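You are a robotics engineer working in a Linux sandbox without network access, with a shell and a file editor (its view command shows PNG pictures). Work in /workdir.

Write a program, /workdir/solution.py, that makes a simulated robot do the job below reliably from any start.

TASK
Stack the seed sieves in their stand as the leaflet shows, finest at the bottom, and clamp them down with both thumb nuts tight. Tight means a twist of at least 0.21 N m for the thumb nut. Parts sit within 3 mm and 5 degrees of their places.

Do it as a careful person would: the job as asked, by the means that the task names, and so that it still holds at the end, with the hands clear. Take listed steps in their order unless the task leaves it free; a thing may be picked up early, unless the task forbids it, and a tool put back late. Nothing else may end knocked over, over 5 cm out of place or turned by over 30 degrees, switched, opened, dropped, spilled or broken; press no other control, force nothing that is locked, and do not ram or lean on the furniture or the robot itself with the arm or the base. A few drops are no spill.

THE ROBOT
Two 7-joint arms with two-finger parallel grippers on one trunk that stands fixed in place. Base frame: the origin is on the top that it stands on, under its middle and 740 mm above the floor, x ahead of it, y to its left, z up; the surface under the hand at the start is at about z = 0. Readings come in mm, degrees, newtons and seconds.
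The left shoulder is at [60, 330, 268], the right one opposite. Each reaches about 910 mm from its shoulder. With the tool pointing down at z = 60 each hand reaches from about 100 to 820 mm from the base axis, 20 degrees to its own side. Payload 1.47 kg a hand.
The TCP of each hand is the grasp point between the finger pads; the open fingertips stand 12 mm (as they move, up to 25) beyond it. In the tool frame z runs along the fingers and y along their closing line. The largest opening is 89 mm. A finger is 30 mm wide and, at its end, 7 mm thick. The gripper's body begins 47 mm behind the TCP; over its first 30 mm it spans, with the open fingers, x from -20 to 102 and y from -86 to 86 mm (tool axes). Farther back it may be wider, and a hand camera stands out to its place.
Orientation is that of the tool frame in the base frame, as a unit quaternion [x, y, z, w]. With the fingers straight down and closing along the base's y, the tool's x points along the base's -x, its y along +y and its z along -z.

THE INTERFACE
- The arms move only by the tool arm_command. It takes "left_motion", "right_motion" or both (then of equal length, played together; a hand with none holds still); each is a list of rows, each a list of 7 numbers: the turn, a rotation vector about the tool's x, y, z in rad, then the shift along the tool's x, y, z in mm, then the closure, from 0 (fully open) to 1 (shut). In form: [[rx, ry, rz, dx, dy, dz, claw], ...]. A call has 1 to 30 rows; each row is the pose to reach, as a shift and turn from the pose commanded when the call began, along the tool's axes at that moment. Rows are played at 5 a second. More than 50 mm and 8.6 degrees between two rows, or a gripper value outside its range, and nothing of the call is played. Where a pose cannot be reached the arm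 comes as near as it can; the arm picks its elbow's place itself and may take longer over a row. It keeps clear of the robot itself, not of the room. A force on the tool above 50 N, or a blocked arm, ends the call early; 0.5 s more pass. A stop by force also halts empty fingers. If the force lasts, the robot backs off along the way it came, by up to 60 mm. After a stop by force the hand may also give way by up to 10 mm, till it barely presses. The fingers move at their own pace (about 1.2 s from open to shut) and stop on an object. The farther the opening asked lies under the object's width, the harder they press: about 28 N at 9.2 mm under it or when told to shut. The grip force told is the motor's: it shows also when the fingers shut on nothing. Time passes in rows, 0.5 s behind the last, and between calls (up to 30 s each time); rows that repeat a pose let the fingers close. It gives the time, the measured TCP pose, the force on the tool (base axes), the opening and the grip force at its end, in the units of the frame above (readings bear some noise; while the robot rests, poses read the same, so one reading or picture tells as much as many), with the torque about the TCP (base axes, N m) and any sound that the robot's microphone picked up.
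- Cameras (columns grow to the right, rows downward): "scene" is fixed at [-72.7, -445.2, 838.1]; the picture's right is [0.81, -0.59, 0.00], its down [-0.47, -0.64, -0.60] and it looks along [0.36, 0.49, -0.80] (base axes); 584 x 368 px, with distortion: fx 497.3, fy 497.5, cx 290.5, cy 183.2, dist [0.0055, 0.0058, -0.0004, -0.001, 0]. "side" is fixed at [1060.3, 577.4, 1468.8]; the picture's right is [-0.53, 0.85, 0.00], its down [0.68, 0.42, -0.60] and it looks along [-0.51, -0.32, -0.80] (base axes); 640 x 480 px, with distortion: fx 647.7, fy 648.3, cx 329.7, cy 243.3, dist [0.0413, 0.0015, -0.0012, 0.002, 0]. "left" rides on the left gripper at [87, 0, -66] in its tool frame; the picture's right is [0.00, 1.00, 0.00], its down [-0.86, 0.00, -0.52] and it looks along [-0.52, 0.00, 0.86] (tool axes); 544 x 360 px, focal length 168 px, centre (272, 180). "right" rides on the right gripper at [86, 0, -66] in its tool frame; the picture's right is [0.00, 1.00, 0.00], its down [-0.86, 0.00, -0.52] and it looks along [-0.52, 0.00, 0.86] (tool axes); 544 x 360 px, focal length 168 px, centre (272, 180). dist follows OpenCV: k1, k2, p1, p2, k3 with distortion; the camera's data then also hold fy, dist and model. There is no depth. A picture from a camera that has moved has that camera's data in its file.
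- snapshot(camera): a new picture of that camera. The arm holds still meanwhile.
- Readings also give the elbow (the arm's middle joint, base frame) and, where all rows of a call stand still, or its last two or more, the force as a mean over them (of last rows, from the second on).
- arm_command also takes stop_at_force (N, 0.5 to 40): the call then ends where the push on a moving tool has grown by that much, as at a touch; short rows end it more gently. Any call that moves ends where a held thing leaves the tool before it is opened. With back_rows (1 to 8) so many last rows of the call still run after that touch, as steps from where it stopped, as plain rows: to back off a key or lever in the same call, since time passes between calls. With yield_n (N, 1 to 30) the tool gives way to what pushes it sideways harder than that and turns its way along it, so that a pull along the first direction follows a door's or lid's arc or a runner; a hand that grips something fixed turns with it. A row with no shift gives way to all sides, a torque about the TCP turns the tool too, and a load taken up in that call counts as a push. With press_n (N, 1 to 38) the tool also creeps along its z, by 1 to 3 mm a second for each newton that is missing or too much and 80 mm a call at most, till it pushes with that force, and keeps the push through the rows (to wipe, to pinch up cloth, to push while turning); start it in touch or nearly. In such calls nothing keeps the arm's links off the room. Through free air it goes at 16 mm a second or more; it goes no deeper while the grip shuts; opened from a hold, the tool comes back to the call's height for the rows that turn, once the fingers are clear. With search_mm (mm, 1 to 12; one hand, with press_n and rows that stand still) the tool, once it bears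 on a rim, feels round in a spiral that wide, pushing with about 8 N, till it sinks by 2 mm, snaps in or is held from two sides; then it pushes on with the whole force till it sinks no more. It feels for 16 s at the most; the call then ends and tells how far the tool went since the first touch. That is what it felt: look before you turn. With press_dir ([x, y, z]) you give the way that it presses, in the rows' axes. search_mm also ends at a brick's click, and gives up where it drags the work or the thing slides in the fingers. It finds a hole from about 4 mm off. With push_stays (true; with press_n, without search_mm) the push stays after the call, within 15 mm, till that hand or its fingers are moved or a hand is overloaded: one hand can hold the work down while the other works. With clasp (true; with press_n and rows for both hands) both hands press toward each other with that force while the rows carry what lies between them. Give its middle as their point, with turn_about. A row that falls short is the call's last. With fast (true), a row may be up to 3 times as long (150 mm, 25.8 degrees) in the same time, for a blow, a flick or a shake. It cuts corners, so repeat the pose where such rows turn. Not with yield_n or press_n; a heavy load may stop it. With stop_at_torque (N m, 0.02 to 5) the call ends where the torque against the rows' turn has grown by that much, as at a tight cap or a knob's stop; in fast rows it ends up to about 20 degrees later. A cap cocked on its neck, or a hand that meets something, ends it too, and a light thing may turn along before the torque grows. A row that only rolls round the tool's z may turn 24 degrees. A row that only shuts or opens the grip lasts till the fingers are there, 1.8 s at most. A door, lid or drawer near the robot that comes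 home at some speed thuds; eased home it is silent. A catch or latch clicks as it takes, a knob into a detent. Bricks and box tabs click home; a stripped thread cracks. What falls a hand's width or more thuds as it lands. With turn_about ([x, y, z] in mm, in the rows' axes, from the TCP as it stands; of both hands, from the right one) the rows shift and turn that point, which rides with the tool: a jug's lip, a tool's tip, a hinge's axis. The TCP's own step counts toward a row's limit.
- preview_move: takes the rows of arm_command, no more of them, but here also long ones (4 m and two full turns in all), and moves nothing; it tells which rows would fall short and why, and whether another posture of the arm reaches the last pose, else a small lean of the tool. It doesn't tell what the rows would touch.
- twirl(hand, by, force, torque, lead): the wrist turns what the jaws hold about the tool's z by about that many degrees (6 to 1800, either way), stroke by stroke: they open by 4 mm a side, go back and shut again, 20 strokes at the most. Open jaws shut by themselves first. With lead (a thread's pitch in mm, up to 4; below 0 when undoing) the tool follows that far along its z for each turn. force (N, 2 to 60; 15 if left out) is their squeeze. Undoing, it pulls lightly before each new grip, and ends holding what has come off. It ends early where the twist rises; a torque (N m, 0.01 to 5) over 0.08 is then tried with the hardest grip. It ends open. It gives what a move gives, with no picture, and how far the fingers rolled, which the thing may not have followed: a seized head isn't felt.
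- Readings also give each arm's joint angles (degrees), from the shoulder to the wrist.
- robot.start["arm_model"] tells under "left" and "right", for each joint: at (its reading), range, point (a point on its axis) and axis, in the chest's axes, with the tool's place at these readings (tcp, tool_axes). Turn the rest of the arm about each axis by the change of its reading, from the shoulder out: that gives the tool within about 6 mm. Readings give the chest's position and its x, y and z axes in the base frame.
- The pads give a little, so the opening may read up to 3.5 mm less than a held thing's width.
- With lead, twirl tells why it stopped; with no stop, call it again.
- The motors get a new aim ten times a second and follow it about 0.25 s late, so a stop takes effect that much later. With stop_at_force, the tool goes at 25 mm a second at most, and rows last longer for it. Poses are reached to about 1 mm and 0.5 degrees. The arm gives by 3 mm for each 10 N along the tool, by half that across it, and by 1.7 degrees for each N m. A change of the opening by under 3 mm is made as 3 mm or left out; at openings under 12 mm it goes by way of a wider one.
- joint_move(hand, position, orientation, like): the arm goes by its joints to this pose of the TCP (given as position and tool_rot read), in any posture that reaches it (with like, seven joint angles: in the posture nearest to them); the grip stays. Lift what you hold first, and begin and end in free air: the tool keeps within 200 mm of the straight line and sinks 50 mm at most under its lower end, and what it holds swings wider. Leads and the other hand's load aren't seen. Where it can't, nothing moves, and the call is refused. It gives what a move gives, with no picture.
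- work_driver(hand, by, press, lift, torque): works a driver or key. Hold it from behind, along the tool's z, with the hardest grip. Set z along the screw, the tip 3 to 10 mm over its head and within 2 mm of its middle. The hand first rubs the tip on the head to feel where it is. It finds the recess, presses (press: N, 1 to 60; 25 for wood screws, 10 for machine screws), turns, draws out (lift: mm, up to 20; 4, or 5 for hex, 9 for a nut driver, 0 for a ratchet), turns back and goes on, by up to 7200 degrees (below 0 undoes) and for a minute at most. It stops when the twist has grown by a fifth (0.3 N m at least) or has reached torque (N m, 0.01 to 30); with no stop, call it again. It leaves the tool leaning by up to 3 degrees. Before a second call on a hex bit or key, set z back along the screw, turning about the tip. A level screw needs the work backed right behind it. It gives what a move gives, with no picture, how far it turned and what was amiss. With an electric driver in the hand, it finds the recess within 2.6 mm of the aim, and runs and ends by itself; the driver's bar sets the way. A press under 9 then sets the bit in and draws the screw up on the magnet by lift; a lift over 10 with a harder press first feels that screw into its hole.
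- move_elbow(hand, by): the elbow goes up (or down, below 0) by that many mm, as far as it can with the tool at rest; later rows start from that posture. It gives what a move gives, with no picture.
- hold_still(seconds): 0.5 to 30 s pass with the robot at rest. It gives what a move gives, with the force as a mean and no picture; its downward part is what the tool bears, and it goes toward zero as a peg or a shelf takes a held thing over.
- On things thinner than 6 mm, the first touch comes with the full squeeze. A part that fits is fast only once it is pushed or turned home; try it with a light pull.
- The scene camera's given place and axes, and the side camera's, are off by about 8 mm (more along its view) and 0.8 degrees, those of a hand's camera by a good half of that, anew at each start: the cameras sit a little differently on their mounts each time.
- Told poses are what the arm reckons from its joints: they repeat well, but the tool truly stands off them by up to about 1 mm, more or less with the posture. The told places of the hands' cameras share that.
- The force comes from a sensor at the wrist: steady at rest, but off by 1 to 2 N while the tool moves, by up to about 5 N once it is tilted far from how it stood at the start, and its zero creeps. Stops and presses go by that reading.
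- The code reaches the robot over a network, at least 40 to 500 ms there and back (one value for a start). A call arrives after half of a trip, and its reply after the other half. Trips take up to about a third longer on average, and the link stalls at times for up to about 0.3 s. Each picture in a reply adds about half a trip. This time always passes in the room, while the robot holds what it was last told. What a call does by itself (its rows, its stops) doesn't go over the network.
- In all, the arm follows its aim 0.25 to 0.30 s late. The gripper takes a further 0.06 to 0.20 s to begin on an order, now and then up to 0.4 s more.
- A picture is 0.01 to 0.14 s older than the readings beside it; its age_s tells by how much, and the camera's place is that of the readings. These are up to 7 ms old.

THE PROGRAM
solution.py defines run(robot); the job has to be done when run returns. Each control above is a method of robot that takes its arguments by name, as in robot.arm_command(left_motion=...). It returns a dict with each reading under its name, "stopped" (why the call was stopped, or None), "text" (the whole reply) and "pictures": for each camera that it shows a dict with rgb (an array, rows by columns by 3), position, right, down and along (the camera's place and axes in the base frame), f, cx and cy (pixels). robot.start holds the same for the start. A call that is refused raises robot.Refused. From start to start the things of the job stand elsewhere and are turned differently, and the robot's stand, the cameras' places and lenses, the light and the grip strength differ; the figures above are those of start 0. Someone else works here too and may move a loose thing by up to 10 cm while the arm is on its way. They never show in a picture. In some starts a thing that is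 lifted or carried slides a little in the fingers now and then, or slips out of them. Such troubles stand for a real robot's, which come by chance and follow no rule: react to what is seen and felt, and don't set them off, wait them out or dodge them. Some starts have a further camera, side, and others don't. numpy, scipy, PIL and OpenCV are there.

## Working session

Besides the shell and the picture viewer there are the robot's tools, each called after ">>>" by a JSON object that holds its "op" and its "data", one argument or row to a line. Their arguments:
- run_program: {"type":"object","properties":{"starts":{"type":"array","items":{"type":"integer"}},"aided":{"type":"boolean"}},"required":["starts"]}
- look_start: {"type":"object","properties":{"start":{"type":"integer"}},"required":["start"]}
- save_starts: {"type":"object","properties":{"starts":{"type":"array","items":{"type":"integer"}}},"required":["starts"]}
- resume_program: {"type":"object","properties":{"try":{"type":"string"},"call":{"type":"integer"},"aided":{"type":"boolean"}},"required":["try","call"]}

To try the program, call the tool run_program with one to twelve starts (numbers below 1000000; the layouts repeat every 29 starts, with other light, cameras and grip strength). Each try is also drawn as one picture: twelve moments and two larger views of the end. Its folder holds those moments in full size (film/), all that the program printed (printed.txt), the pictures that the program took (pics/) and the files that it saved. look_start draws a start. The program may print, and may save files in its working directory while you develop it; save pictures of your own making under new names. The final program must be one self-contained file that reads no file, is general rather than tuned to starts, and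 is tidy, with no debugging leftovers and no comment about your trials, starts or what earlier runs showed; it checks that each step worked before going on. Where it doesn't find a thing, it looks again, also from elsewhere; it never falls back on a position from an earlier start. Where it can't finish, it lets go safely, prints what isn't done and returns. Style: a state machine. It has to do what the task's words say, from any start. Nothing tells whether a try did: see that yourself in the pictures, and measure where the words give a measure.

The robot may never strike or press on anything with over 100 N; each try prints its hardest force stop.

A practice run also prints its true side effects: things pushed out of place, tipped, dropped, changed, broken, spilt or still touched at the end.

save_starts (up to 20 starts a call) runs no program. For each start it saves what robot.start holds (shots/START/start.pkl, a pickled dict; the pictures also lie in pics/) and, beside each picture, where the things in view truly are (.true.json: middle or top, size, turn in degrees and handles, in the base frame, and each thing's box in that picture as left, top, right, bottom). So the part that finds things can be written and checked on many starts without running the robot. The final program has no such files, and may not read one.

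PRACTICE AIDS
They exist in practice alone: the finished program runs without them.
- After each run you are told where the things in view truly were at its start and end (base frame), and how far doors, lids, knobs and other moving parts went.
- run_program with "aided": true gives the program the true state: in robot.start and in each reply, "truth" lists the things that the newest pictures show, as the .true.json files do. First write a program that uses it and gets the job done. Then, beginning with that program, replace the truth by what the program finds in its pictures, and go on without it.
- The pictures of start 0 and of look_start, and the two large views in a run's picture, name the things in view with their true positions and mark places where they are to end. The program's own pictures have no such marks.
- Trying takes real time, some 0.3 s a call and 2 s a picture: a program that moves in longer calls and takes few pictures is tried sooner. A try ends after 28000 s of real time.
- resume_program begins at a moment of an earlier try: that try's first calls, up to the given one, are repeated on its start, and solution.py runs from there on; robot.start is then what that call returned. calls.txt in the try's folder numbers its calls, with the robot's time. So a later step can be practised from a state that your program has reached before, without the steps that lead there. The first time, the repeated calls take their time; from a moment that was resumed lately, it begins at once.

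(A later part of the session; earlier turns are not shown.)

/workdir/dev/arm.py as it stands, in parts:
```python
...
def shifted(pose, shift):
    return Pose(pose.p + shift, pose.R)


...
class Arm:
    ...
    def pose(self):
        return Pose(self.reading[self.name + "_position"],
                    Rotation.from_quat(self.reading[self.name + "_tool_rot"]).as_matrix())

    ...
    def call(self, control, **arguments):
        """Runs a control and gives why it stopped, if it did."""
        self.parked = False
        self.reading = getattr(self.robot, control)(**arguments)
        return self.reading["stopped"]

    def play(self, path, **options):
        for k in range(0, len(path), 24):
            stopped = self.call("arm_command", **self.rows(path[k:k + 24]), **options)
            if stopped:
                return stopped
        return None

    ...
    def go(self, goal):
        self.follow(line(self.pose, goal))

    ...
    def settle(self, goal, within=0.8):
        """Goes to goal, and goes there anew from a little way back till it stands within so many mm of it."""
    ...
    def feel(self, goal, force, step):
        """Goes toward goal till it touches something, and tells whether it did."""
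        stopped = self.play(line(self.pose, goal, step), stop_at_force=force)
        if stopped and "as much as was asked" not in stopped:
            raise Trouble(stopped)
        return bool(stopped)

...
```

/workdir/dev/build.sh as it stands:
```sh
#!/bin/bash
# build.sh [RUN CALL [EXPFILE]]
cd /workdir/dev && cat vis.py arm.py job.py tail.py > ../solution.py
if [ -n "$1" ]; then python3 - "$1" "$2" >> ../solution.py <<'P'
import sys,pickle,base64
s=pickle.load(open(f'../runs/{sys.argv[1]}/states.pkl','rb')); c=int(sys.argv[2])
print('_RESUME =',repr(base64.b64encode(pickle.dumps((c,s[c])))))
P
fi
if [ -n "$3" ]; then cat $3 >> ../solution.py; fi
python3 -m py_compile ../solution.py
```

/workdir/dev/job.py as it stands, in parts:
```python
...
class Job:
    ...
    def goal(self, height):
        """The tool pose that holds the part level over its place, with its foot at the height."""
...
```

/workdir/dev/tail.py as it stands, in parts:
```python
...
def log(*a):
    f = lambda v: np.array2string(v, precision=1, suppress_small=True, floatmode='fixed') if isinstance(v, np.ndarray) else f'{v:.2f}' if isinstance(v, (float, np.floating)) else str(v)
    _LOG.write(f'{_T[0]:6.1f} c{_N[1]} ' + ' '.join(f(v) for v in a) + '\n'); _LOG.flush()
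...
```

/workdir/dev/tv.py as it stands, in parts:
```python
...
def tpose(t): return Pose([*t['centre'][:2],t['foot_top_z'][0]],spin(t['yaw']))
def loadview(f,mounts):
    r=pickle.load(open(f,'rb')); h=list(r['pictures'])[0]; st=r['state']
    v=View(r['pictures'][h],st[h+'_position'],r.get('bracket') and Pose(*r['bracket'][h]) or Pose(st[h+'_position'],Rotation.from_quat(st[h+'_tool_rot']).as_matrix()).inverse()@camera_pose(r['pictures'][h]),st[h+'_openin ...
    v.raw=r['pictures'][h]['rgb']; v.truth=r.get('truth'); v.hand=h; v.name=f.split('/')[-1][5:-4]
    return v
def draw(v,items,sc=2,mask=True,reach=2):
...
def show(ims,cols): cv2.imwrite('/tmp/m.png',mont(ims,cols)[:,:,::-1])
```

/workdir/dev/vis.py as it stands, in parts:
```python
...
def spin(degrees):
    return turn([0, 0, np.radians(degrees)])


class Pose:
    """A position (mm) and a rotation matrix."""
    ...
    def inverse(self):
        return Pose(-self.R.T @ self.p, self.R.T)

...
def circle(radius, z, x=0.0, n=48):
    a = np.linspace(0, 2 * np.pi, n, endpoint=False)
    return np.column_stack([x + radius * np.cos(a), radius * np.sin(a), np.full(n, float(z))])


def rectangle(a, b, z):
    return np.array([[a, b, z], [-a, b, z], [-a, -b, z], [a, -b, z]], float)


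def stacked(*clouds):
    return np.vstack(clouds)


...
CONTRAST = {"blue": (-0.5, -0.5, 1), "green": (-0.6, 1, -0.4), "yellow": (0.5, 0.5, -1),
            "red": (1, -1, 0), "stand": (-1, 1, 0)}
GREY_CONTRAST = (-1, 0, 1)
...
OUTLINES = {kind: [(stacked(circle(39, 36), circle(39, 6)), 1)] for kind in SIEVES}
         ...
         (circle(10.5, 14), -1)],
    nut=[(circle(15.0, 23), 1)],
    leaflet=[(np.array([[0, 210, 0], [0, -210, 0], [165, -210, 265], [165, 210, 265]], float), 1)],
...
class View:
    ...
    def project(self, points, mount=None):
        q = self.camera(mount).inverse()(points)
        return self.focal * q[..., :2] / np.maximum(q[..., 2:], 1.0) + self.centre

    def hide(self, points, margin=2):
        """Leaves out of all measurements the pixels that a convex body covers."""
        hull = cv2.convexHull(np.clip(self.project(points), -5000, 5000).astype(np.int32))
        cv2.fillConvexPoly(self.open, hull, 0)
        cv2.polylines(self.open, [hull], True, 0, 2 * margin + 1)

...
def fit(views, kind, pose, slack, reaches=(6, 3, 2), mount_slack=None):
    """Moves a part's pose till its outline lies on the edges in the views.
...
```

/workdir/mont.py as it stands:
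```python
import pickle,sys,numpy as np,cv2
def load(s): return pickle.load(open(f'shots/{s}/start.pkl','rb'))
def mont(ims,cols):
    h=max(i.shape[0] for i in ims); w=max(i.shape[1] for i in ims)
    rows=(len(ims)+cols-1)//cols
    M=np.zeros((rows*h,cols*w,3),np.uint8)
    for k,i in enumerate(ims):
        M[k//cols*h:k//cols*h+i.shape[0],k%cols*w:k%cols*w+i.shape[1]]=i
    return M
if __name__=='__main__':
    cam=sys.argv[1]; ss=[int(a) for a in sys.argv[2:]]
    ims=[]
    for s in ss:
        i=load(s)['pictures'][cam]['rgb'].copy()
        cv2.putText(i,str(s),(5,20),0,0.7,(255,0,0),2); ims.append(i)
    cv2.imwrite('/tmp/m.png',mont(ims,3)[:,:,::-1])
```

View /tmp/m.png

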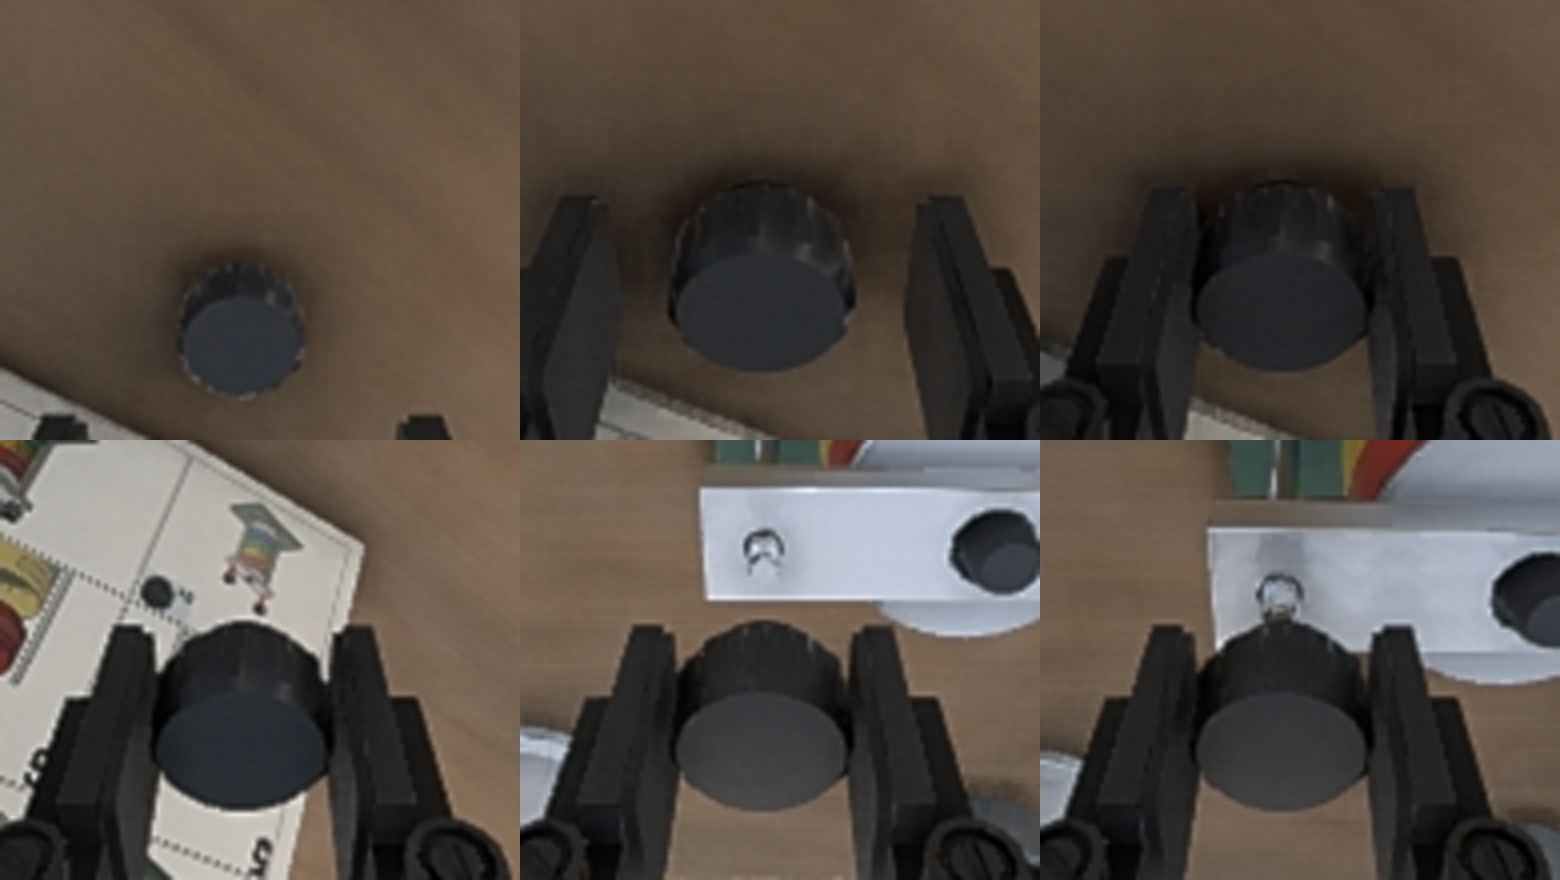

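```bash
cd /workdir; grep -E "mount" runs/017_start4/log.txt; cat > /tmp/a.py <<'E'
import sys; sys.path.insert(0,'dev')
from tv import *
import vis
st=pickle.load(open('runs/017_start4/states.pkl','rb'))[252]
mounts={a['name']:a['mount'] for a in st[2]}
ims=[]
for n in (75,76,77,78,79,80):
    v=loadview(glob.glob(f'runs/017_start4/snap_{n:03d}*')[0],mounts)
    t=min([t for t in v.truth if 'nut' in t['name']],key=lambda t:np.linalg.norm(t['centre']-v.tool.p)); P=tpose(t)
    if n>76: P=v.tool@Pose([0,0,30.4],np.diag([1.,-1,-1]))
    im=v.raw.astype(float)*1.8; im[v.open==0]+=np.array([30,0,30]); S=6
    im=cv2.resize(np.clip(im,0,255).astype(np.uint8),None,fx=S,fy=S,interpolation=cv2.INTER_CUBIC)
    for r,z,c in ((15,23,(255,0,0)),(16,7,(0,255,0)),(10,0,(0,255,255))):
        for p in v.project(P(circle(r,z))): cv2.circle(im,tuple(((p+.5)*S-.5).round().astype(int)),1,c,-1)
    c=(v.project(P([0,0,12]))*S).astype(int); ims.append(im[c[1]-200:c[1]+200,c[0]-220:c[0]+220])
show(ims,3)
E
python3 /tmp/a.py
```

```text
  57.6 c31   mount [ 2.1  3.2 -2.9  0.1  0.1  0.0] [369.7  99.4   0.0] -89.84 0.96
  88.8 c47   mount [ 3.2  2.1 -3.8  0.0  0.1 -0.0] [369.8  99.6   0.0] -90.01 0.96
```

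View /tmp/m.png

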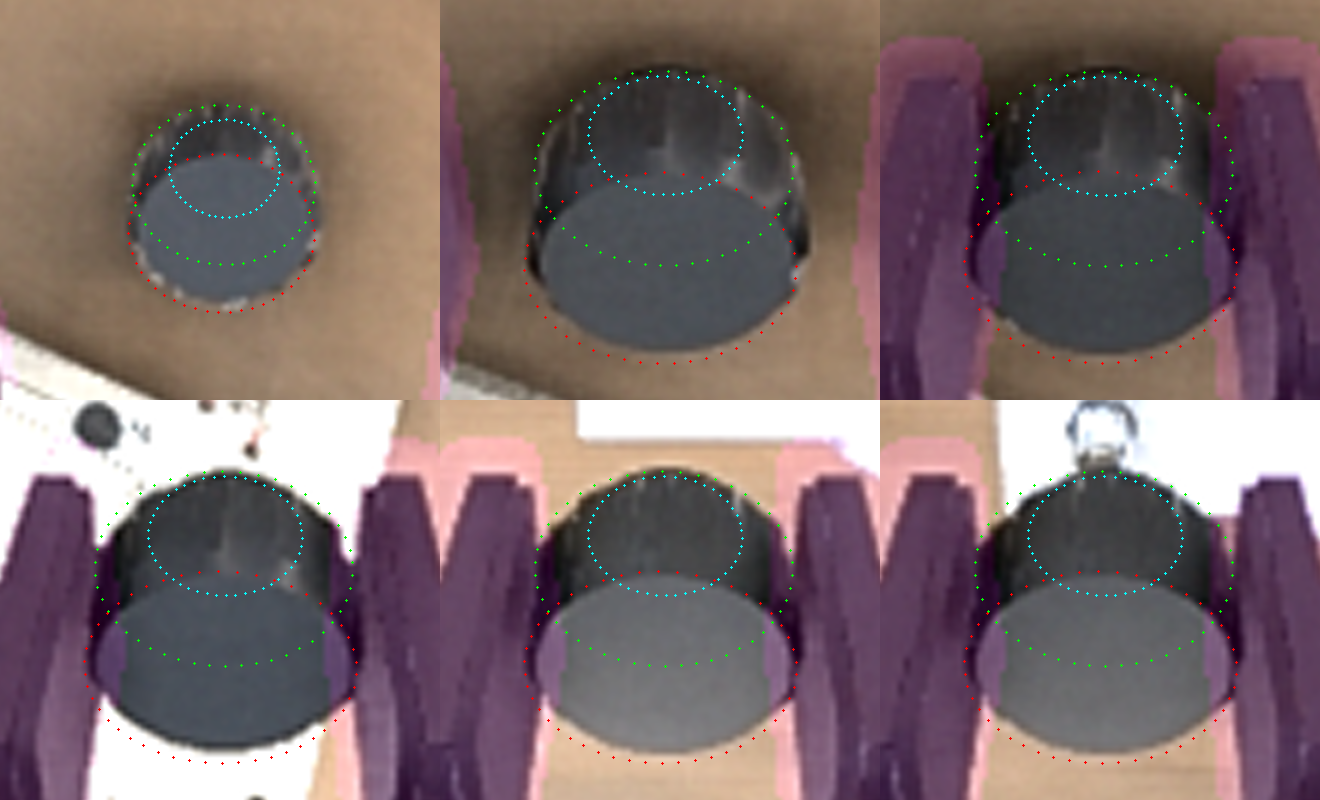

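```bash
cd /workdir; cat dev/t_shape.py; cat dev/t_close.py
```

```text
from tv import *
import vis
from collections import defaultdict
res=defaultdict(list)
for s in (1,2,3,5,8,9,11,12,13):
    M={'left':np.zeros(6),'right':np.zeros(6)}
    for h in M:
        V=[loadview(f,M) for f in sorted(glob.glob(f'/workdir/runs/011_start{s}/snap_*_{h}_c*.pkl'))]
        T=tpose([t for t in V[0].truth if 'stand' in t['name']][0])
        P,q=fit(V,'stand',T,[20,20,0,0,0,10],(10,6,3,2,2),[5,5,5,.5,.5,.5])
        # per-view, per-side residual in mm
        for v in V:
            L,N,G,_=v.edges('stand',P,2); m=(v.project(P(L))*N).sum(1)-G
            for nm,sel in(('top',L[:,2]>15),('mid',(L[:,2]>13)&(L[:,2]<15)),('bot',L[:,2]<2)):
                if sel.sum()>5: res['stand '+v.name[-2:]+nm].append([np.median(m[sel]),sel.sum()])
        TT={}
        for v in V:
            for t in v.truth: TT[(kindof(t),tuple(t['centre']))]=t
        for (k,_),t in TT.items():
            if k in('stand','leaflet'): continue
            Q0=tpose(t)
            if np.linalg.norm(Q0.p-T.p)>260: continue
            Q,q=fit(V,k,Q0,[5,5,5,0,0,3*(k=='bar')],(3,2,2))
            res[k].append([*(Q.p-Q0.p-(P.p-T.p)),q,np.median(fit.miss),np.median(np.abs(fit.miss))])
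for k,r in sorted(res.items()):
    r=np.array(r); print(k,len(r),'mean',r.mean(0),'sd',r.std(0))
from tv import *
ims=[]
M={'left':np.zeros(6),'right':np.zeros(6)}
for run in('009_start4','007_start0'):
  for f in sorted(glob.glob(f'/workdir/runs/{run}/snap_*_look.pkl')+glob.glob(f'/workdir/runs/{run}/snap_*_held.pkl')):
    k=f.split('_')[-2]
    r=pickle.load(open(f,'rb'))
    if 'state' not in r: continue
    v=loadview(f,M)
    t=min([t for t in v.truth if kindof(t)==k],key=lambda t:np.linalg.norm(np.array(t['centre'])-v.tool.p))
    P,q=fit([v],k,tpose(t),[8,8,8,0,0,3*(k=='bar')],(10,6,3,2,2))
    print(v.name,v.hand,v.tool.R.T@(P.p-tpose(t).p),f'q {q:.2f} bias {np.median(fit.miss):.2f} med {np.median(np.abs(fit.miss)):.2f}')
    sc=6 if k=='nut' else 2 if k=='bar' else 3
    c=(v.project(P([0,0,15]))*sc).round().astype(int); im=draw(v,[(k,P)],sc,False)
    im=cv2.copyMakeBorder(im,230,230,230,230,0); ims.append(im[c[1]:c[1]+460,c[0]:c[0]+460])
show(ims[:20],5)
```

```bash
cd /workdir; cat > dev/t_nut.py <<'E'
from tv import *
import vis
from scipy.optimize import least_squares
vis.CONTRAST['nut']=(-1,0,0.3)
def model(p): vis.OUTLINES['nut']=[(stacked(circle(p[0],23),circle(p[1],p[2]),circle(p[1],p[3]),circle(p[4],0)),1)]
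sets=[]
for run,c,ns in(('017_start4',252,(74,75,76,77,78,79,80)),):
    st=pickle.load(open(f'runs/{run}/states.pkl','rb'))[c]; mounts={a['name']:a['mount'] for a in st[2]}
    V=[loadview(glob.glob(f'runs/{run}/snap_{n:03d}*')[0],mounts) for n in ns]
for p in ([13.8,15.6,20,8,10.5],[13.8,15.5,21,7,10.5],[13.8,15.2,21,7,11],[14,15.3,20,8,11]):
    model(p); print(p)
    for v in V:
        t=min([t for t in v.truth if 'nut' in t['name']],key=lambda t:np.linalg.norm(t['centre']-v.tool.p)); P=tpose(t)
        if P.p[2]>5: P=v.tool@Pose([0,0,30.4],np.diag([1.,-1,-1]))
        Q,q=fit([v],'nut',P,[5,5,0,0,0,0]); m=fit.miss
        Q2,q2=fit([v],'nut',P,[5,5,5,0,0,0])
        print(v.name,(v.tool.inverse()@Q).p,f'q {q:.2f} n {len(m)} bias {np.median(m):.2f} med {np.median(abs(m)):.2f}',(v.tool.inverse()@Q2).p,Q.p)
model([13.8,15.5,21,7,10.5]); ims=[]
for v in V[1:]:
    t=min([t for t in v.truth if 'nut' in t['name']],key=lambda t:np.linalg.norm(t['centre']-v.tool.p)); P=tpose(t)
    if P.p[2]>5: P=v.tool@Pose([0,0,30.4],np.diag([1.,-1,-1]))
    Q,q=fit([v],'nut',P,[5,5,0,0,0,0]); S=6; v.raw=np.clip(v.raw*1.8,0,255).astype(np.uint8)
    im=draw(v,[('nut',Q)],S,False); im=cv2.dilate(im,np.ones((2,2)))
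    c=(v.project(P([0,0,12]))*S).astype(int); ims.append(im[c[1]-180:c[1]+180,c[0]-180:c[0]+180])
show(ims,3)
E
python3 dev/t_nut.py
```

```text
[13.8, 15.6, 20, 8, 10.5]
074_left [ -0.92  -1.53 261.3 ] q 1.00 n 50 bias 0.25 med 0.31 [ -1.57  -1.56 263.77] [513.37 287.31   0.  ]
075_left [-0.25 -1.01 90.1 ] q 0.87 n 54 bias 0.31 med 0.50 [-2.33 -1.14 93.16] [512.1 288.1   0. ]
076_left [ 0.37  0.24 30.2 ] q 0.62 n 53 bias -0.11 med 0.57 [ 2.45  0.28 28.57] [512.06 288.19   0.  ]
077_left [ 0.57  0.45 30.4 ] q 0.61 n 22 bias -0.27 med 0.27 [ 2.67  0.51 28.65] [511.79 288.33   0.  ]
078_left [ 0.58  0.4  30.4 ] q 1.00 n 31 bias 0.07 med 0.17 [ 0.46  0.39 30.53] [512.12 288.17 231.8 ]
079_left [ 0.55  0.43 30.4 ] q 1.00 n 31 bias -0.23 med 0.27 [ 1.2   0.47 29.76] [369.25 156.2  232.2 ]
080_left [ 0.5   0.45 30.4 ] q 0.94 n 30 bias -0.23 med 0.26 [ 1.02  0.46 29.91] [368.09 155.57 210.4 ]
[13.8, 15.5, 21, 7, 10.5]
074_left [ -0.86  -1.54 261.3 ] q 1.00 n 50 bias 0.29 med 0.31 [ -1.53  -1.57 263.92] [513.34 287.27   0.  ]
075_left [-0.18 -1.26 90.1 ] q 0.80 n 53 bias 0.43 med 0.51 [-2.48 -1.19 93.81] [512.21 287.86   0.  ]
076_left [ 0.41  0.17 30.2 ] q 0.60 n 51 bias -0.05 med 0.40 [ 2.12  0.32 28.88] [512.08 288.11   0.  ]
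077_left [ 0.54  0.48 30.4 ] q 0.63 n 21 bias -0.26 med 0.26 [ 2.58  0.58 28.72] [511.79 288.37   0.  ]
078_left [ 0.5  0.5 30.4] q 0.97 n 29 bias 0.20 med 0.21 [-0.28  0.33 31.1 ] [512.13 288.3  231.8 ]
079_left [ 0.37  0.46 30.4 ] q 1.00 n 30 bias -0.01 med 0.12 [ 0.37  0.46 30.4 ] [369.07 156.18 232.2 ]
080_left [ 0.33  0.48 30.4 ] q 0.90 n 29 bias 0.03 med 0.15 [ 0.    0.45 30.68] [367.92 155.55 210.4 ]
[13.8, 15.2, 21, 7, 11]
074_left [ -0.8   -1.51 261.3 ] q 1.00 n 50 bias 0.10 med 0.28 [ -1.15  -1.54 262.6 ] [513.27 287.25   0.  ]
075_left [-0.15 -1.09 90.1 ] q 0.86 n 56 bias 0.24 med 0.46 [-1.56 -1.13 92.22] [512.08 287.97   0.  ]
076_left [ 0.42  0.05 30.2 ] q 0.69 n 52 bias -0.11 med 0.47 [ 1.52  0.11 29.28] [512.14 288.01   0.  ]
077_left [ 0.57  0.44 30.4 ] q 0.69 n 22 bias -0.19 med 0.19 [ 1.62  0.47 29.46] [511.8  288.32   0.  ]
078_left [ 0.29  0.25 30.4 ] q 1.00 n 32 bias 0.24 med 0.24 [-0.55  0.3  31.31] [512.45 288.24 231.8 ]
079_left [ 0.31  0.37 30.4 ] q 1.00 n 32 bias 0.05 med 0.08 [ 0.15  0.36 30.57] [369.01 156.27 232.2 ]
080_left [ 0.3   0.37 30.4 ] q 0.94 n 31 bias 0.06 med 0.09 [ 0.04  0.36 30.65] [367.89 155.66 210.4 ]
[14, 15.3, 20, 8, 11]
074_left [ -0.8   -1.49 261.3 ] q 1.00 n 50 bias 0.06 med 0.22 [ -1.01  -1.5  262.13] [513.26 287.26   0.  ]
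075_left [-0.05 -0.91 90.1 ] q 0.87 n 54 bias 0.16 med 0.46 [-1.6  -1.01 92.39] [511.88 288.05   0.  ]
076_left [ 0.63  0.16 30.2 ] q 0.68 n 54 bias -0.11 med 0.29 [ 1.3   0.21 29.61] [511.91 287.97   0.  ]
077_left [ 0.75  0.44 30.4 ] q 0.69 n 22 bias -0.14 med 0.14 [ 1.35  0.46 29.84] [511.66 288.2    0.  ]
078_left [ 0.55  0.29 30.4 ] q 1.00 n 32 bias 0.22 med 0.28 [-0.49  0.34 31.43] [512.22 288.11 231.8 ]
079_left [ 0.48  0.39 30.4 ] q 1.00 n 32 bias 0.09 med 0.13 [ 0.09  0.4  30.79] [369.17 156.25 232.2 ]
080_left [ 0.52  0.38 30.4 ] q 0.94 n 32 bias 0.08 med 0.14 [ 0.17  0.39 30.73] [368.11 155.65 210.4 ]
```

View /tmp/m.png

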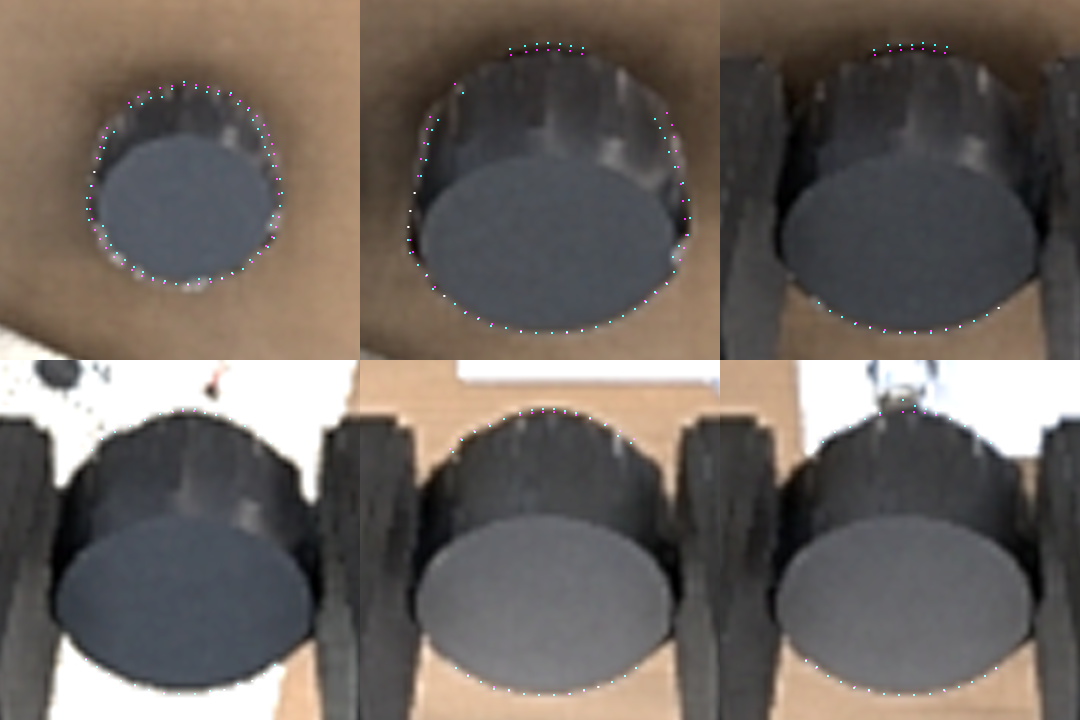

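```bash
cd /workdir; sed -i 's/nut=\[(circle(15.0, 23), 1)\],/nut=[(stacked(circle(13.8, 23), circle(15.2, 21), circle(15.2, 7), circle(11, 0)), 1)],/; s/"red": (1, -1, 0), "stand": (-1, 1, 0)}/"red": (1, -1, 0), "stand": (-1, 1, 0), "nut": (-1, 0, 0.3)}/' dev/vis.py; grep -E "stand|== (seat|carry)" runs/017_start4/log.txt | cut -c1-70 | tr '\n' ';' | sed 's/  */ /g'; cat > /tmp/a.py <<'E'
import sys; sys.path.insert(0,'dev')
from tv import *
st=pickle.load(open('runs/017_start4/states.pkl','rb'))[252]
mounts={a['name']:a['mount'] for a in st[2]}
ims=[]; S=Pose([369.8,99.6,0],spin(-90))
for n in (79,80):
    v=loadview(glob.glob(f'runs/017_start4/snap_{n:03d}*')[0],mounts)
    v.hide(S(stacked(circle(41,16),circle(41,176)))); v.hide(S(stacked(rectangle(73,17,176),rectangle(73,17,213))))
    P,q=fit([v],'stand',S,[3,3,0,0,0,1],(4,2,2)); print(P.p,P.yaw,q,len(fit.miss),v.tool.p,v.tool.tilt)
    ims.append(cv2.dilate(draw(v,[('stand',P)],4)[100:900,750:1500],np.ones((2,2))))
show(ims,2)
E
python3 /tmp/a.py
```

```text
 34.0 c18 found stand [371.1 95.5 0.0] -90.49 0.97 0.66; 108.3 c61 == carry pan; 111.5 c63 stand [370.1 99.5 0.0] -89.81 0.96; 111.5 c63 == seat pan; 113.9 c65 stand [369.8 99.5 0.0] -89.80 0.94; 156.6 c97 == carry blue; 159.5 c99 stand [369.8 99.4 0.0] -90.14 0.95; 159.5 c99 == seat blue; 161.7 c101 stand [369.7 99.7 0.0] -90.11 0.95; 188.6 c121 == carry green; 190.8 c123 stand [370.2 99.4 0.0] -89.83 0.95; 190.8 c123 == seat green; 192.7 c125 stand [369.7 99.7 0.0] -89.75 0.95; 218.8 c145 == carry yellow; 220.9 c147 stand [369.8 99.3 0.0] -90.04 0.97; 220.9 c147 == seat yellow; 222.6 c149 stand [369.8 99.4 0.0] -90.07 0.95; 249.3 c169 == carry red; 251.8 c171 stand [370.0 99.6 0.0] -89.83 0.96; 251.8 c171 == seat red; 253.4 c173 stand [369.8 99.6 0.0] -89.83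 0.96; 282.6 c196 == carry lid; 285.5 c198 stand [370.0 99.4 0.0] -90.09 0.96; 285.5 c198 == seat lid; 287.0 c200 stand [370.0 99.4 0.0] -90.01 0.95; 312.1 c220 == carry bar; 316.0 c222 stand [369.9 100.1 0.0] -90.34 1.00; 316.0 c222 == seat bar; 317.4 c224 stand [370.1 100.1 0.0] -90.19 1.00; 355.0 c250 == carry nut; 360.0 c252 stand [369.7 99.9 0.0] -90.18 1.00; 360.0 c252 == seat nut; 361.3 c254 stand [368.5 99.7 0.0] -90.41 0.99;[369.66  99.88   0.  ] -90.16087559303152 1.0 65 [368.7 156.7 262.6] 0.12594312229839366
[368.49  99.67   0.  ] -90.38642458718354 0.9859154929577465 71 [367.6 156.1 240.8] 0.13900260950135218
```

View /tmp/m.png

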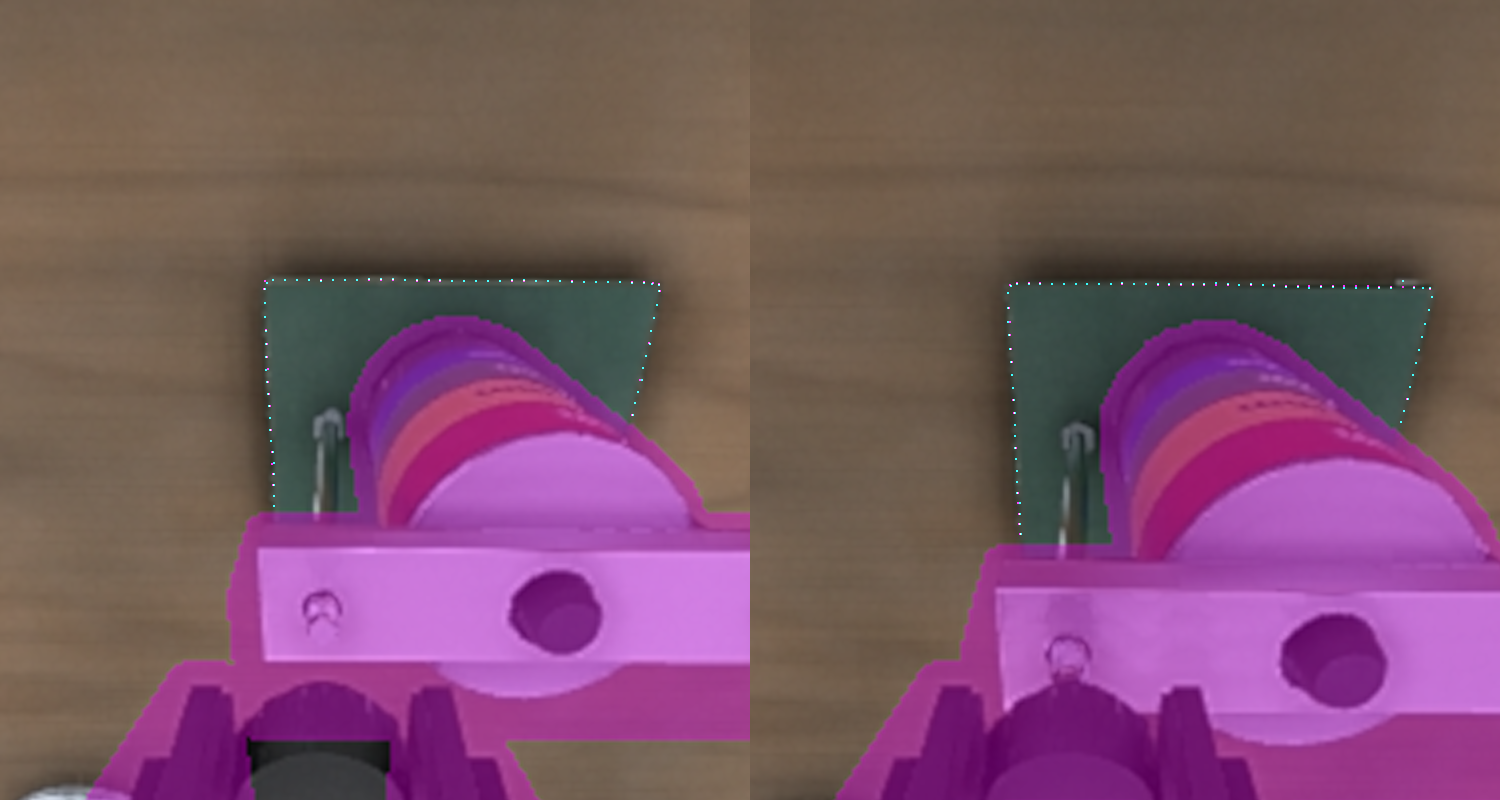

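```bash
cd /workdir/dev; cat > exp1.py <<'E'
def _tr(job, names):
    r = job.robot.snapshot(camera=job.arm.name)
    for t in r['truth']:
        if any(n in t['name'] for n in names) and t['centre'][2] > 50: log('      T', {k: v for k, v in t.items() if k not in ('size', 'box')})
def _EXP(job):
    arm = job.arm; job.grip.p[:] = [0.4, 0.4, 30.4]; job.stand = Pose([369.8, 99.6, 0], spin(-90))
    F = lambda: log('   at', job.stand.inverse()((arm.pose @ job.grip).p), arm.reading[arm.name + '_ft_force'], arm.reading[arm.name + '_torque'], arm.opening)
    for off in ([1.2, 0, 0], [0, 2.0, 0], [-2.2, -2.2, 0]):
        arm.go(job.goal(215)); arm.settle(shifted(job.goal(204), off), 0.4); F()
        arm.feel(shifted(job.goal(190), off), 3, 1); F()
        if (arm.pose @ job.grip).p[2] > 198.8:
            s = arm.play([arm.pose] * 3, press_n=6, search_mm=4); log('search', s); F()
        _tr(job, ['nut', 'stand'])
    for k in range(6):
        s = arm.call('twirl', hand=arm.name, by=540, lead=1.25, torque=0.25); log('twirl', s); F(); _tr(job, ['nut', 'bar', 'stand', 'lid'])
        if s: break
_SAVE = False
E
./build.sh 017_start4 252 exp1.py
```

```text
(no output)
```

>>> {"op": "resume_program", "data": {
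  "try": "017_start4",
  "call": 252,
  "aided": true
}}

```text
start 4: the program ran to its end; ended at 484 s after 30 calls; force stops 0; side effects: none; picture: runs/018_start4/film.png
truly, at the start (base frame, mm): catch pan middle [481.0, -235.0, 18.0], turned 176.0 degrees; blue seed sieve middle [304.0, 309.0, 18.0], turned -78.0 degrees; green seed sieve middle [418.0, -73.0, 18.0], turned -104.0 degrees; yellow seed sieve middle [417.0, 251.0, 18.0], turned -90.0 degrees; red seed sieve middle [193.0, -100.0, 18.0], turned 89.0 degrees; sieve lid middle [481.0, 382.0, 18.0], turned -148.0 degrees; clamp bar middle [203.0, 119.0, 7.0], turned -178.0 degrees; thumb nut middle [394.0, -155.0, 12.0], turned 81.0 degrees; thumb nut middle [513.0, 288.0, 12.0], turned -75.0 degrees; sieve stand middle [370.0, 100.0, 100.0], turned -90.0 degrees; seed sieve leaflet middle [674.0, 207.0, 133.0], turned -83.0 degrees
truly, at the end (base frame, mm): catch pan middle [366.0, 106.0, 34.0], turned -164.0 degrees; blue seed sieve middle [367.0, 106.0, 64.0], turned -108.0 degrees; green seed sieve middle [367.0, 106.0, 94.0], turned -114.0 degrees; yellow seed sieve middle [367.0, 106.0, 124.0], turned -96.0 degrees; red seed sieve middle [368.0, 107.0, 154.0], turned 60.0 degrees; sieve lid middle [368.0, 106.0, 183.0], turned -164.0 degrees; clamp bar middle [367.0, 107.0, 183.0], turned 92.0 degrees; thumb nut middle [394.0, -155.0, 12.0], turned 81.0 degrees; thumb nut middle [359.0, 140.0, 201.0], turned 73.0 degrees; sieve stand middle [367.0, 106.0, 100.0], turned -88.0 degrees; seed sieve leaflet middle [674.0, 207.0, 133.0], turned -83.0 degrees
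END 7 483
```

```bash
cd /workdir; grep -v "snap" runs/018_start4/log.txt | cut -c1-330 | sed "s/'name': //; s/'centre': //; s/'foot_top_z': //"
```

```text
 367.2 c257    at [-56.8   1.3 203.6] [0.3, 0.1, 0.1] [-0.01, 0.03, 0.02] 31.90
 369.5 c258    at [-57.2   0.6 197.0] [-1.3, 0.4, 0.6] [0.04, 0.06, 0.03] 31.60
 369.5 c259       T {'thumb nut', [370.0, 157.0, 209.0], 'yaw': 65.0, 'tilt': 0, [197.0, 220.0]}
 369.5 c259       T {'sieve stand', [370.0, 100.0, 100.0], 'yaw': -90.0, 'tilt': 0, [0.0, 200.0]}
 375.2 c263    at [-59.1   0.1 204.2] [-0.1, 0.1, -0.3] [-0.01, -0.02, 0.01] 31.60
 377.1 c264    at [-59.2   0.4 200.5] [0.3, 0.2, 1.0] [-0.01, 0.09, 0.02] 31.60
 386.4 c265    ! arm_command the left tool went since the first touch: [-4.5, 2.0, -2.8] | stopped in row 3 (left hand): it sank and bears again, or is held from two sides; the commanded pose is now the measured one
 386.4 c265 search stopped in row 3 (left hand): it sank and bears again, or is held from two sides; the commanded pose is now the measured one
 386.4 c265    at [-60.7  -4.0 197.6] [1.2, 0.3, 0.1] [0.0, 0.0, 0.0] 31.60
 386.4 c266       T {'thumb nut', [365.0, 161.0, 209.0], 'yaw': 67.0, 'tilt': 0, [197.0, 220.0]}
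 386.4 c266       T {'sieve stand', [367.0, 104.0, 100.0], 'yaw': -88.0, 'tilt': 0, [0.0, 200.0]}
 396.8 c273    at [-54.4  -2.1 203.6] [0.2, -0.3, -0.5] [0.05, 0.02, 0.02] 31.60
 398.4 c274    at [-54.1  -1.5 201.5] [0.0, 0.0, 0.4] [0.02, 0.03, 0.01] 31.60
 410.7 c275    ! arm_command the left tool went since the first touch: [0.2, -5.1, -7.1] | stopped in row 3 (left hand): it sank and bears again, or is held from two sides; the commanded pose is now the measured one
 410.7 c275 search stopped in row 3 (left hand): it sank and bears again, or is held from two sides; the commanded pose is now the measured one
 410.7 c275    at [-49.2  -1.3 194.5] [0.1, -0.4, 0.8] [0.07, 0.01, 0.01] 31.60
 410.7 c276       T {'thumb nut', [368.0, 149.0, 204.0], 'yaw': 68.0, 'tilt': 1, [192.0, 216.0]}
 410.7 c276       T {'sieve stand', [367.0, 106.0, 100.0], 'yaw': -88.0, 'tilt': 0, [0.0, 200.0]}
 441.7 c277    ! twirl fingers rolled: 540.0 | strokes: 4
 441.7 c277 twirl None
 441.7 c277    at [-49.3  -6.9 197.9] [0.5, -0.7, 0.5] [0.11, 0.06, 0.01] 47.10
 441.7 c278       T {'sieve lid', [368.0, 106.0, 183.0], 'yaw': -164.0, 'tilt': 0, [166.0, 201.0]}
 441.7 c278       T {'clamp bar', [367.0, 107.0, 183.0], 'yaw': 92.0, 'tilt': 0, [176.0, 190.0]}
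 441.7 c278       T {'thumb nut', [365.0, 148.0, 203.0], 'yaw': -106.0, 'tilt': 8, [188.0, 217.0]}
 441.7 c278       T {'sieve stand', [367.0, 106.0, 100.0], 'yaw': -88.0, 'tilt': 0, [0.0, 200.0]}
 482.1 c279    ! twirl fingers rolled: 540.0 | strokes: 4
 482.1 c279 twirl None
 482.1 c279    at [-51.7 -11.2 205.9] [0.4, -0.1, 0.3] [0.02, 0.07, 0.02] 46.80
 482.1 c280       T {'sieve lid', [368.0, 106.0, 183.0], 'yaw': -164.0, 'tilt': 0, [166.0, 201.0]}
 482.1 c280       T {'clamp bar', [367.0, 107.0, 183.0], 'yaw': 92.0, 'tilt': 0, [176.0, 190.0]}
 482.1 c280       T {'thumb nut', [358.0, 149.0, 203.0], 'yaw': 75.0, 'tilt': 7, [189.0, 216.0]}
 482.1 c280       T {'sieve stand', [367.0, 106.0, 100.0], 'yaw': -88.0, 'tilt': 0, [0.0, 200.0]}
 483.8 c281    ! twirl fingers rolled: 0.0 | strokes: 0 | stopped: the grip shut on nothing
 483.8 c281 twirl the grip shut on nothing
 483.8 c281    at [-51.6 -11.9 207.1] [0.3, -0.4, 0.4] [0.06, 0.04, 0.01] 0.00
 483.8 c282       T {'sieve lid', [368.0, 106.0, 183.0], 'yaw': -164.0, 'tilt': 0, [166.0, 201.0]}
 483.8 c282       T {'clamp bar', [367.0, 107.0, 183.0], 'yaw': 92.0, 'tilt': 0, [176.0, 190.0]}
 483.8 c282       T {'thumb nut', [359.0, 140.0, 201.0], 'yaw': 73.0, 'tilt': 0, [190.0, 213.0]}
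 483.8 c282       T {'sieve stand', [367.0, 106.0, 100.0], 'yaw': -88.0, 'tilt': 0, [0.0, 200.0]}
```

```bash
cd /workdir/dev; cat > exp1.py <<'E'
def _tr(job, names):
    r = job.robot.snapshot(camera=job.arm.name)
    log('      T', ' | '.join(f"{t['name'][-5:]} {t['centre']} y{t['yaw']} t{t['tilt']} {t['foot_top_z']}" + str({k: v for k, v in t.items() if k not in ('size', 'box', 'name', 'centre', 'yaw', 'tilt', 'foot_top_z')} or '') for t in r['truth'] if any(n in t['name'] for n in names) and t['centre'][2] > 50))
def _F(job):
    arm = job.arm
    log('   at', job.stand.inverse()((arm.pose @ job.grip).p), arm.pose.yaw, arm.pose.tilt, arm.reading[arm.name + '_ft_force'], arm.reading[arm.name + '_torque'], arm.opening)
def _EXP(job):
    arm = job.arm; job.grip.p[:] = [0.4, 0.4, 30.4]; job.stand = Pose([369.8, 99.6, 0], spin(-90))
    arm.go(job.goal(215)); arm.settle(job.goal(204), 0.4); _F(job)
    arm.feel(job.goal(190), 3, 1); _F(job)
    for k in range(8):
        s = arm.call('twirl', hand=arm.name, by=720, lead=1.25, torque=0.25); _F(job); _tr(job, ['nut', 'bar', 'stand'])
        if s: break
    s = arm.call('twirl', hand=arm.name, by=60, lead=1.25, torque=0.3); _F(job); _tr(job, ['nut', 'bar', 'stand'])
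    s = arm.call('twirl', hand=arm.name, by=60, lead=1.25, torque=0.45); _F(job); _tr(job, ['nut', 'bar', 'stand'])
_SAVE = False
E
./build.sh 017_start4 252 exp1.py
```

```text
(no output)
```

>>> {"op": "resume_program", "data": {
  "try": "017_start4",
  "call": 252,
  "aided": true
}}

```text
start 4: the program ran to its end; ended at 579 s after 15 calls; force stops 0; side effects: none; picture: runs/019_start4/film.png
truly, at the start (base frame, mm): catch pan middle [481.0, -235.0, 18.0], turned 176.0 degrees; blue seed sieve middle [304.0, 309.0, 18.0], turned -78.0 degrees; green seed sieve middle [418.0, -73.0, 18.0], turned -104.0 degrees; yellow seed sieve middle [417.0, 251.0, 18.0], turned -90.0 degrees; red seed sieve middle [193.0, -100.0, 18.0], turned 89.0 degrees; sieve lid middle [481.0, 382.0, 18.0], turned -148.0 degrees; clamp bar middle [203.0, 119.0, 7.0], turned -178.0 degrees; thumb nut middle [394.0, -155.0, 12.0], turned 81.0 degrees; thumb nut middle [513.0, 288.0, 12.0], turned -75.0 degrees; sieve stand middle [370.0, 100.0, 100.0], turned -90.0 degrees; seed sieve leaflet middle [674.0, 207.0, 133.0], turned -83.0 degrees
truly, at the end (base frame, mm): catch pan middle [370.0, 99.0, 34.0], turned -165.0 degrees; blue seed sieve middle [371.0, 99.0, 64.0], turned -109.0 degrees; green seed sieve middle [371.0, 100.0, 94.0], turned -115.0 degrees; yellow seed sieve middle [370.0, 100.0, 124.0], turned -98.0 degrees; red seed sieve middle [371.0, 99.0, 154.0], turned 58.0 degrees; sieve lid middle [371.0, 99.0, 184.0], turned -165.0 degrees; clamp bar middle [370.0, 100.0, 187.0], turned 91.0 degrees; thumb nut middle [394.0, -155.0, 12.0], turned 81.0 degrees; thumb nut middle [370.0, 157.0, 200.0], turned 133.0 degrees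; sieve stand middle [370.0, 100.0, 100.0], turned -90.0 degrees; seed sieve leaflet middle [674.0, 207.0, 133.0], turned -83.0 degrees
END 7 579
```

```bash
cd /workdir; grep -v "snap" runs/019_start4/log.txt | cut -c1-330; ls runs/019_start4; cat runs/019_start4/printed.txt
```

```text
 362.4 c254    at [-57.2   0.2 203.5] 0.00 0.00 [0.4, -0.3, 0.3] [0.04, 0.06, 0.01] 31.90
 364.8 c255    at [-57.2   0.5 197.2] 0.00 0.00 [-0.2, -1.3, 0.5] [0.04, 0.02, 0.01] 31.60
 407.1 c256    ! twirl fingers rolled: 720.0 | strokes: 5
 407.1 c256    at [-58.0  -0.3 194.7] 179.54 0.26 [0.5, -0.4, 0.5] [0.05, 0.07, 0.01] 48.00
 407.1 c257       T p bar [371.0, 100.0, 183.0] y90.0 t0 [176.0, 190.0] | b nut [370.0, 157.0, 206.0] y65.0 t0 [195.0, 218.0] | stand [370.0, 100.0, 100.0] y-90.0 t0 [0.0, 200.0]
 458.5 c258    ! twirl fingers rolled: 720.0 | strokes: 5
 458.5 c258    at [-58.0   0.4 192.0] 179.20 0.57 [0.8, -0.3, 0.2] [0.04, 0.11, 0.01] 47.70
 458.5 c259       T p bar [371.0, 100.0, 183.0] y90.0 t0 [176.0, 190.0] | b nut [370.0, 157.0, 204.0] y66.0 t0 [192.0, 215.0] | stand [370.0, 100.0, 100.0] y-90.0 t0 [0.0, 200.0]
 510.6 c260    ! twirl fingers rolled: 720.0 | strokes: 5
 510.6 c260    at [-58.1  -0.1 189.6] 179.08 0.11 [0.3, -0.4, 0.4] [0.06, 0.05, 0.02] 47.70
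 510.6 c261       T p bar [370.0, 101.0, 184.0] y90.0 t1 [175.0, 193.0] | b nut [370.0, 157.0, 201.0] y70.0 t0 [190.0, 213.0] | stand [370.0, 100.0, 100.0] y-90.0 t0 [0.0, 200.0]
 546.7 c262    ! twirl fingers rolled: 200.0 | strokes: 4 | stopped: the twist at the wrist rose to the torque asked for
 546.7 c262    at [-57.2  -0.2 188.4] -65.09 0.72 [0.0, -0.2, 0.5] [0.04, 0.0, 0.03] 47.10
 546.7 c263       T p bar [370.0, 101.0, 186.0] y91.0 t5 [173.0, 199.0] | b nut [370.0, 157.0, 200.0] y-172.0 t0 [189.0, 212.0] | stand [370.0, 100.0, 100.0] y-90.0 t0 [0.0, 200.0]
 563.8 c264    ! twirl fingers rolled: 51.0 | strokes: 2 | stopped: the twist at the wrist rose to the torque asked for
 563.8 c264    at [-57.3  -0.4 187.8] -81.56 0.69 [0.0, -0.1, 0.4] [0.03, 0.01, 0.02] 46.80
 563.8 c265       T p bar [370.0, 100.0, 186.0] y91.0 t6 [172.0, 200.0] | b nut [370.0, 157.0, 200.0] y134.0 t0 [188.0, 212.0] | stand [370.0, 100.0, 100.0] y-90.0 t0 [0.0, 200.0]
 579.3 c266    ! twirl fingers rolled: 35.0 | strokes: 2 | stopped: the twist at the wrist rose to the torque asked for
 579.3 c266    at [-58.5   0.3 187.7] -124.87 0.26 [0.4, -0.3, 0.1] [0.05, 0.04, 0.02] 47.10
 579.3 c267       T p bar [370.0, 100.0, 187.0] y91.0 t7 [172.0, 202.0] | b nut [370.0, 157.0, 200.0] y133.0 t0 [188.0, 212.0] | stand [370.0, 100.0, 100.0] y-90.0 t0 [0.0, 200.0]
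calls.txt
film
film.png
log.txt
pics
printed.txt
solution.py
END 7 579
```

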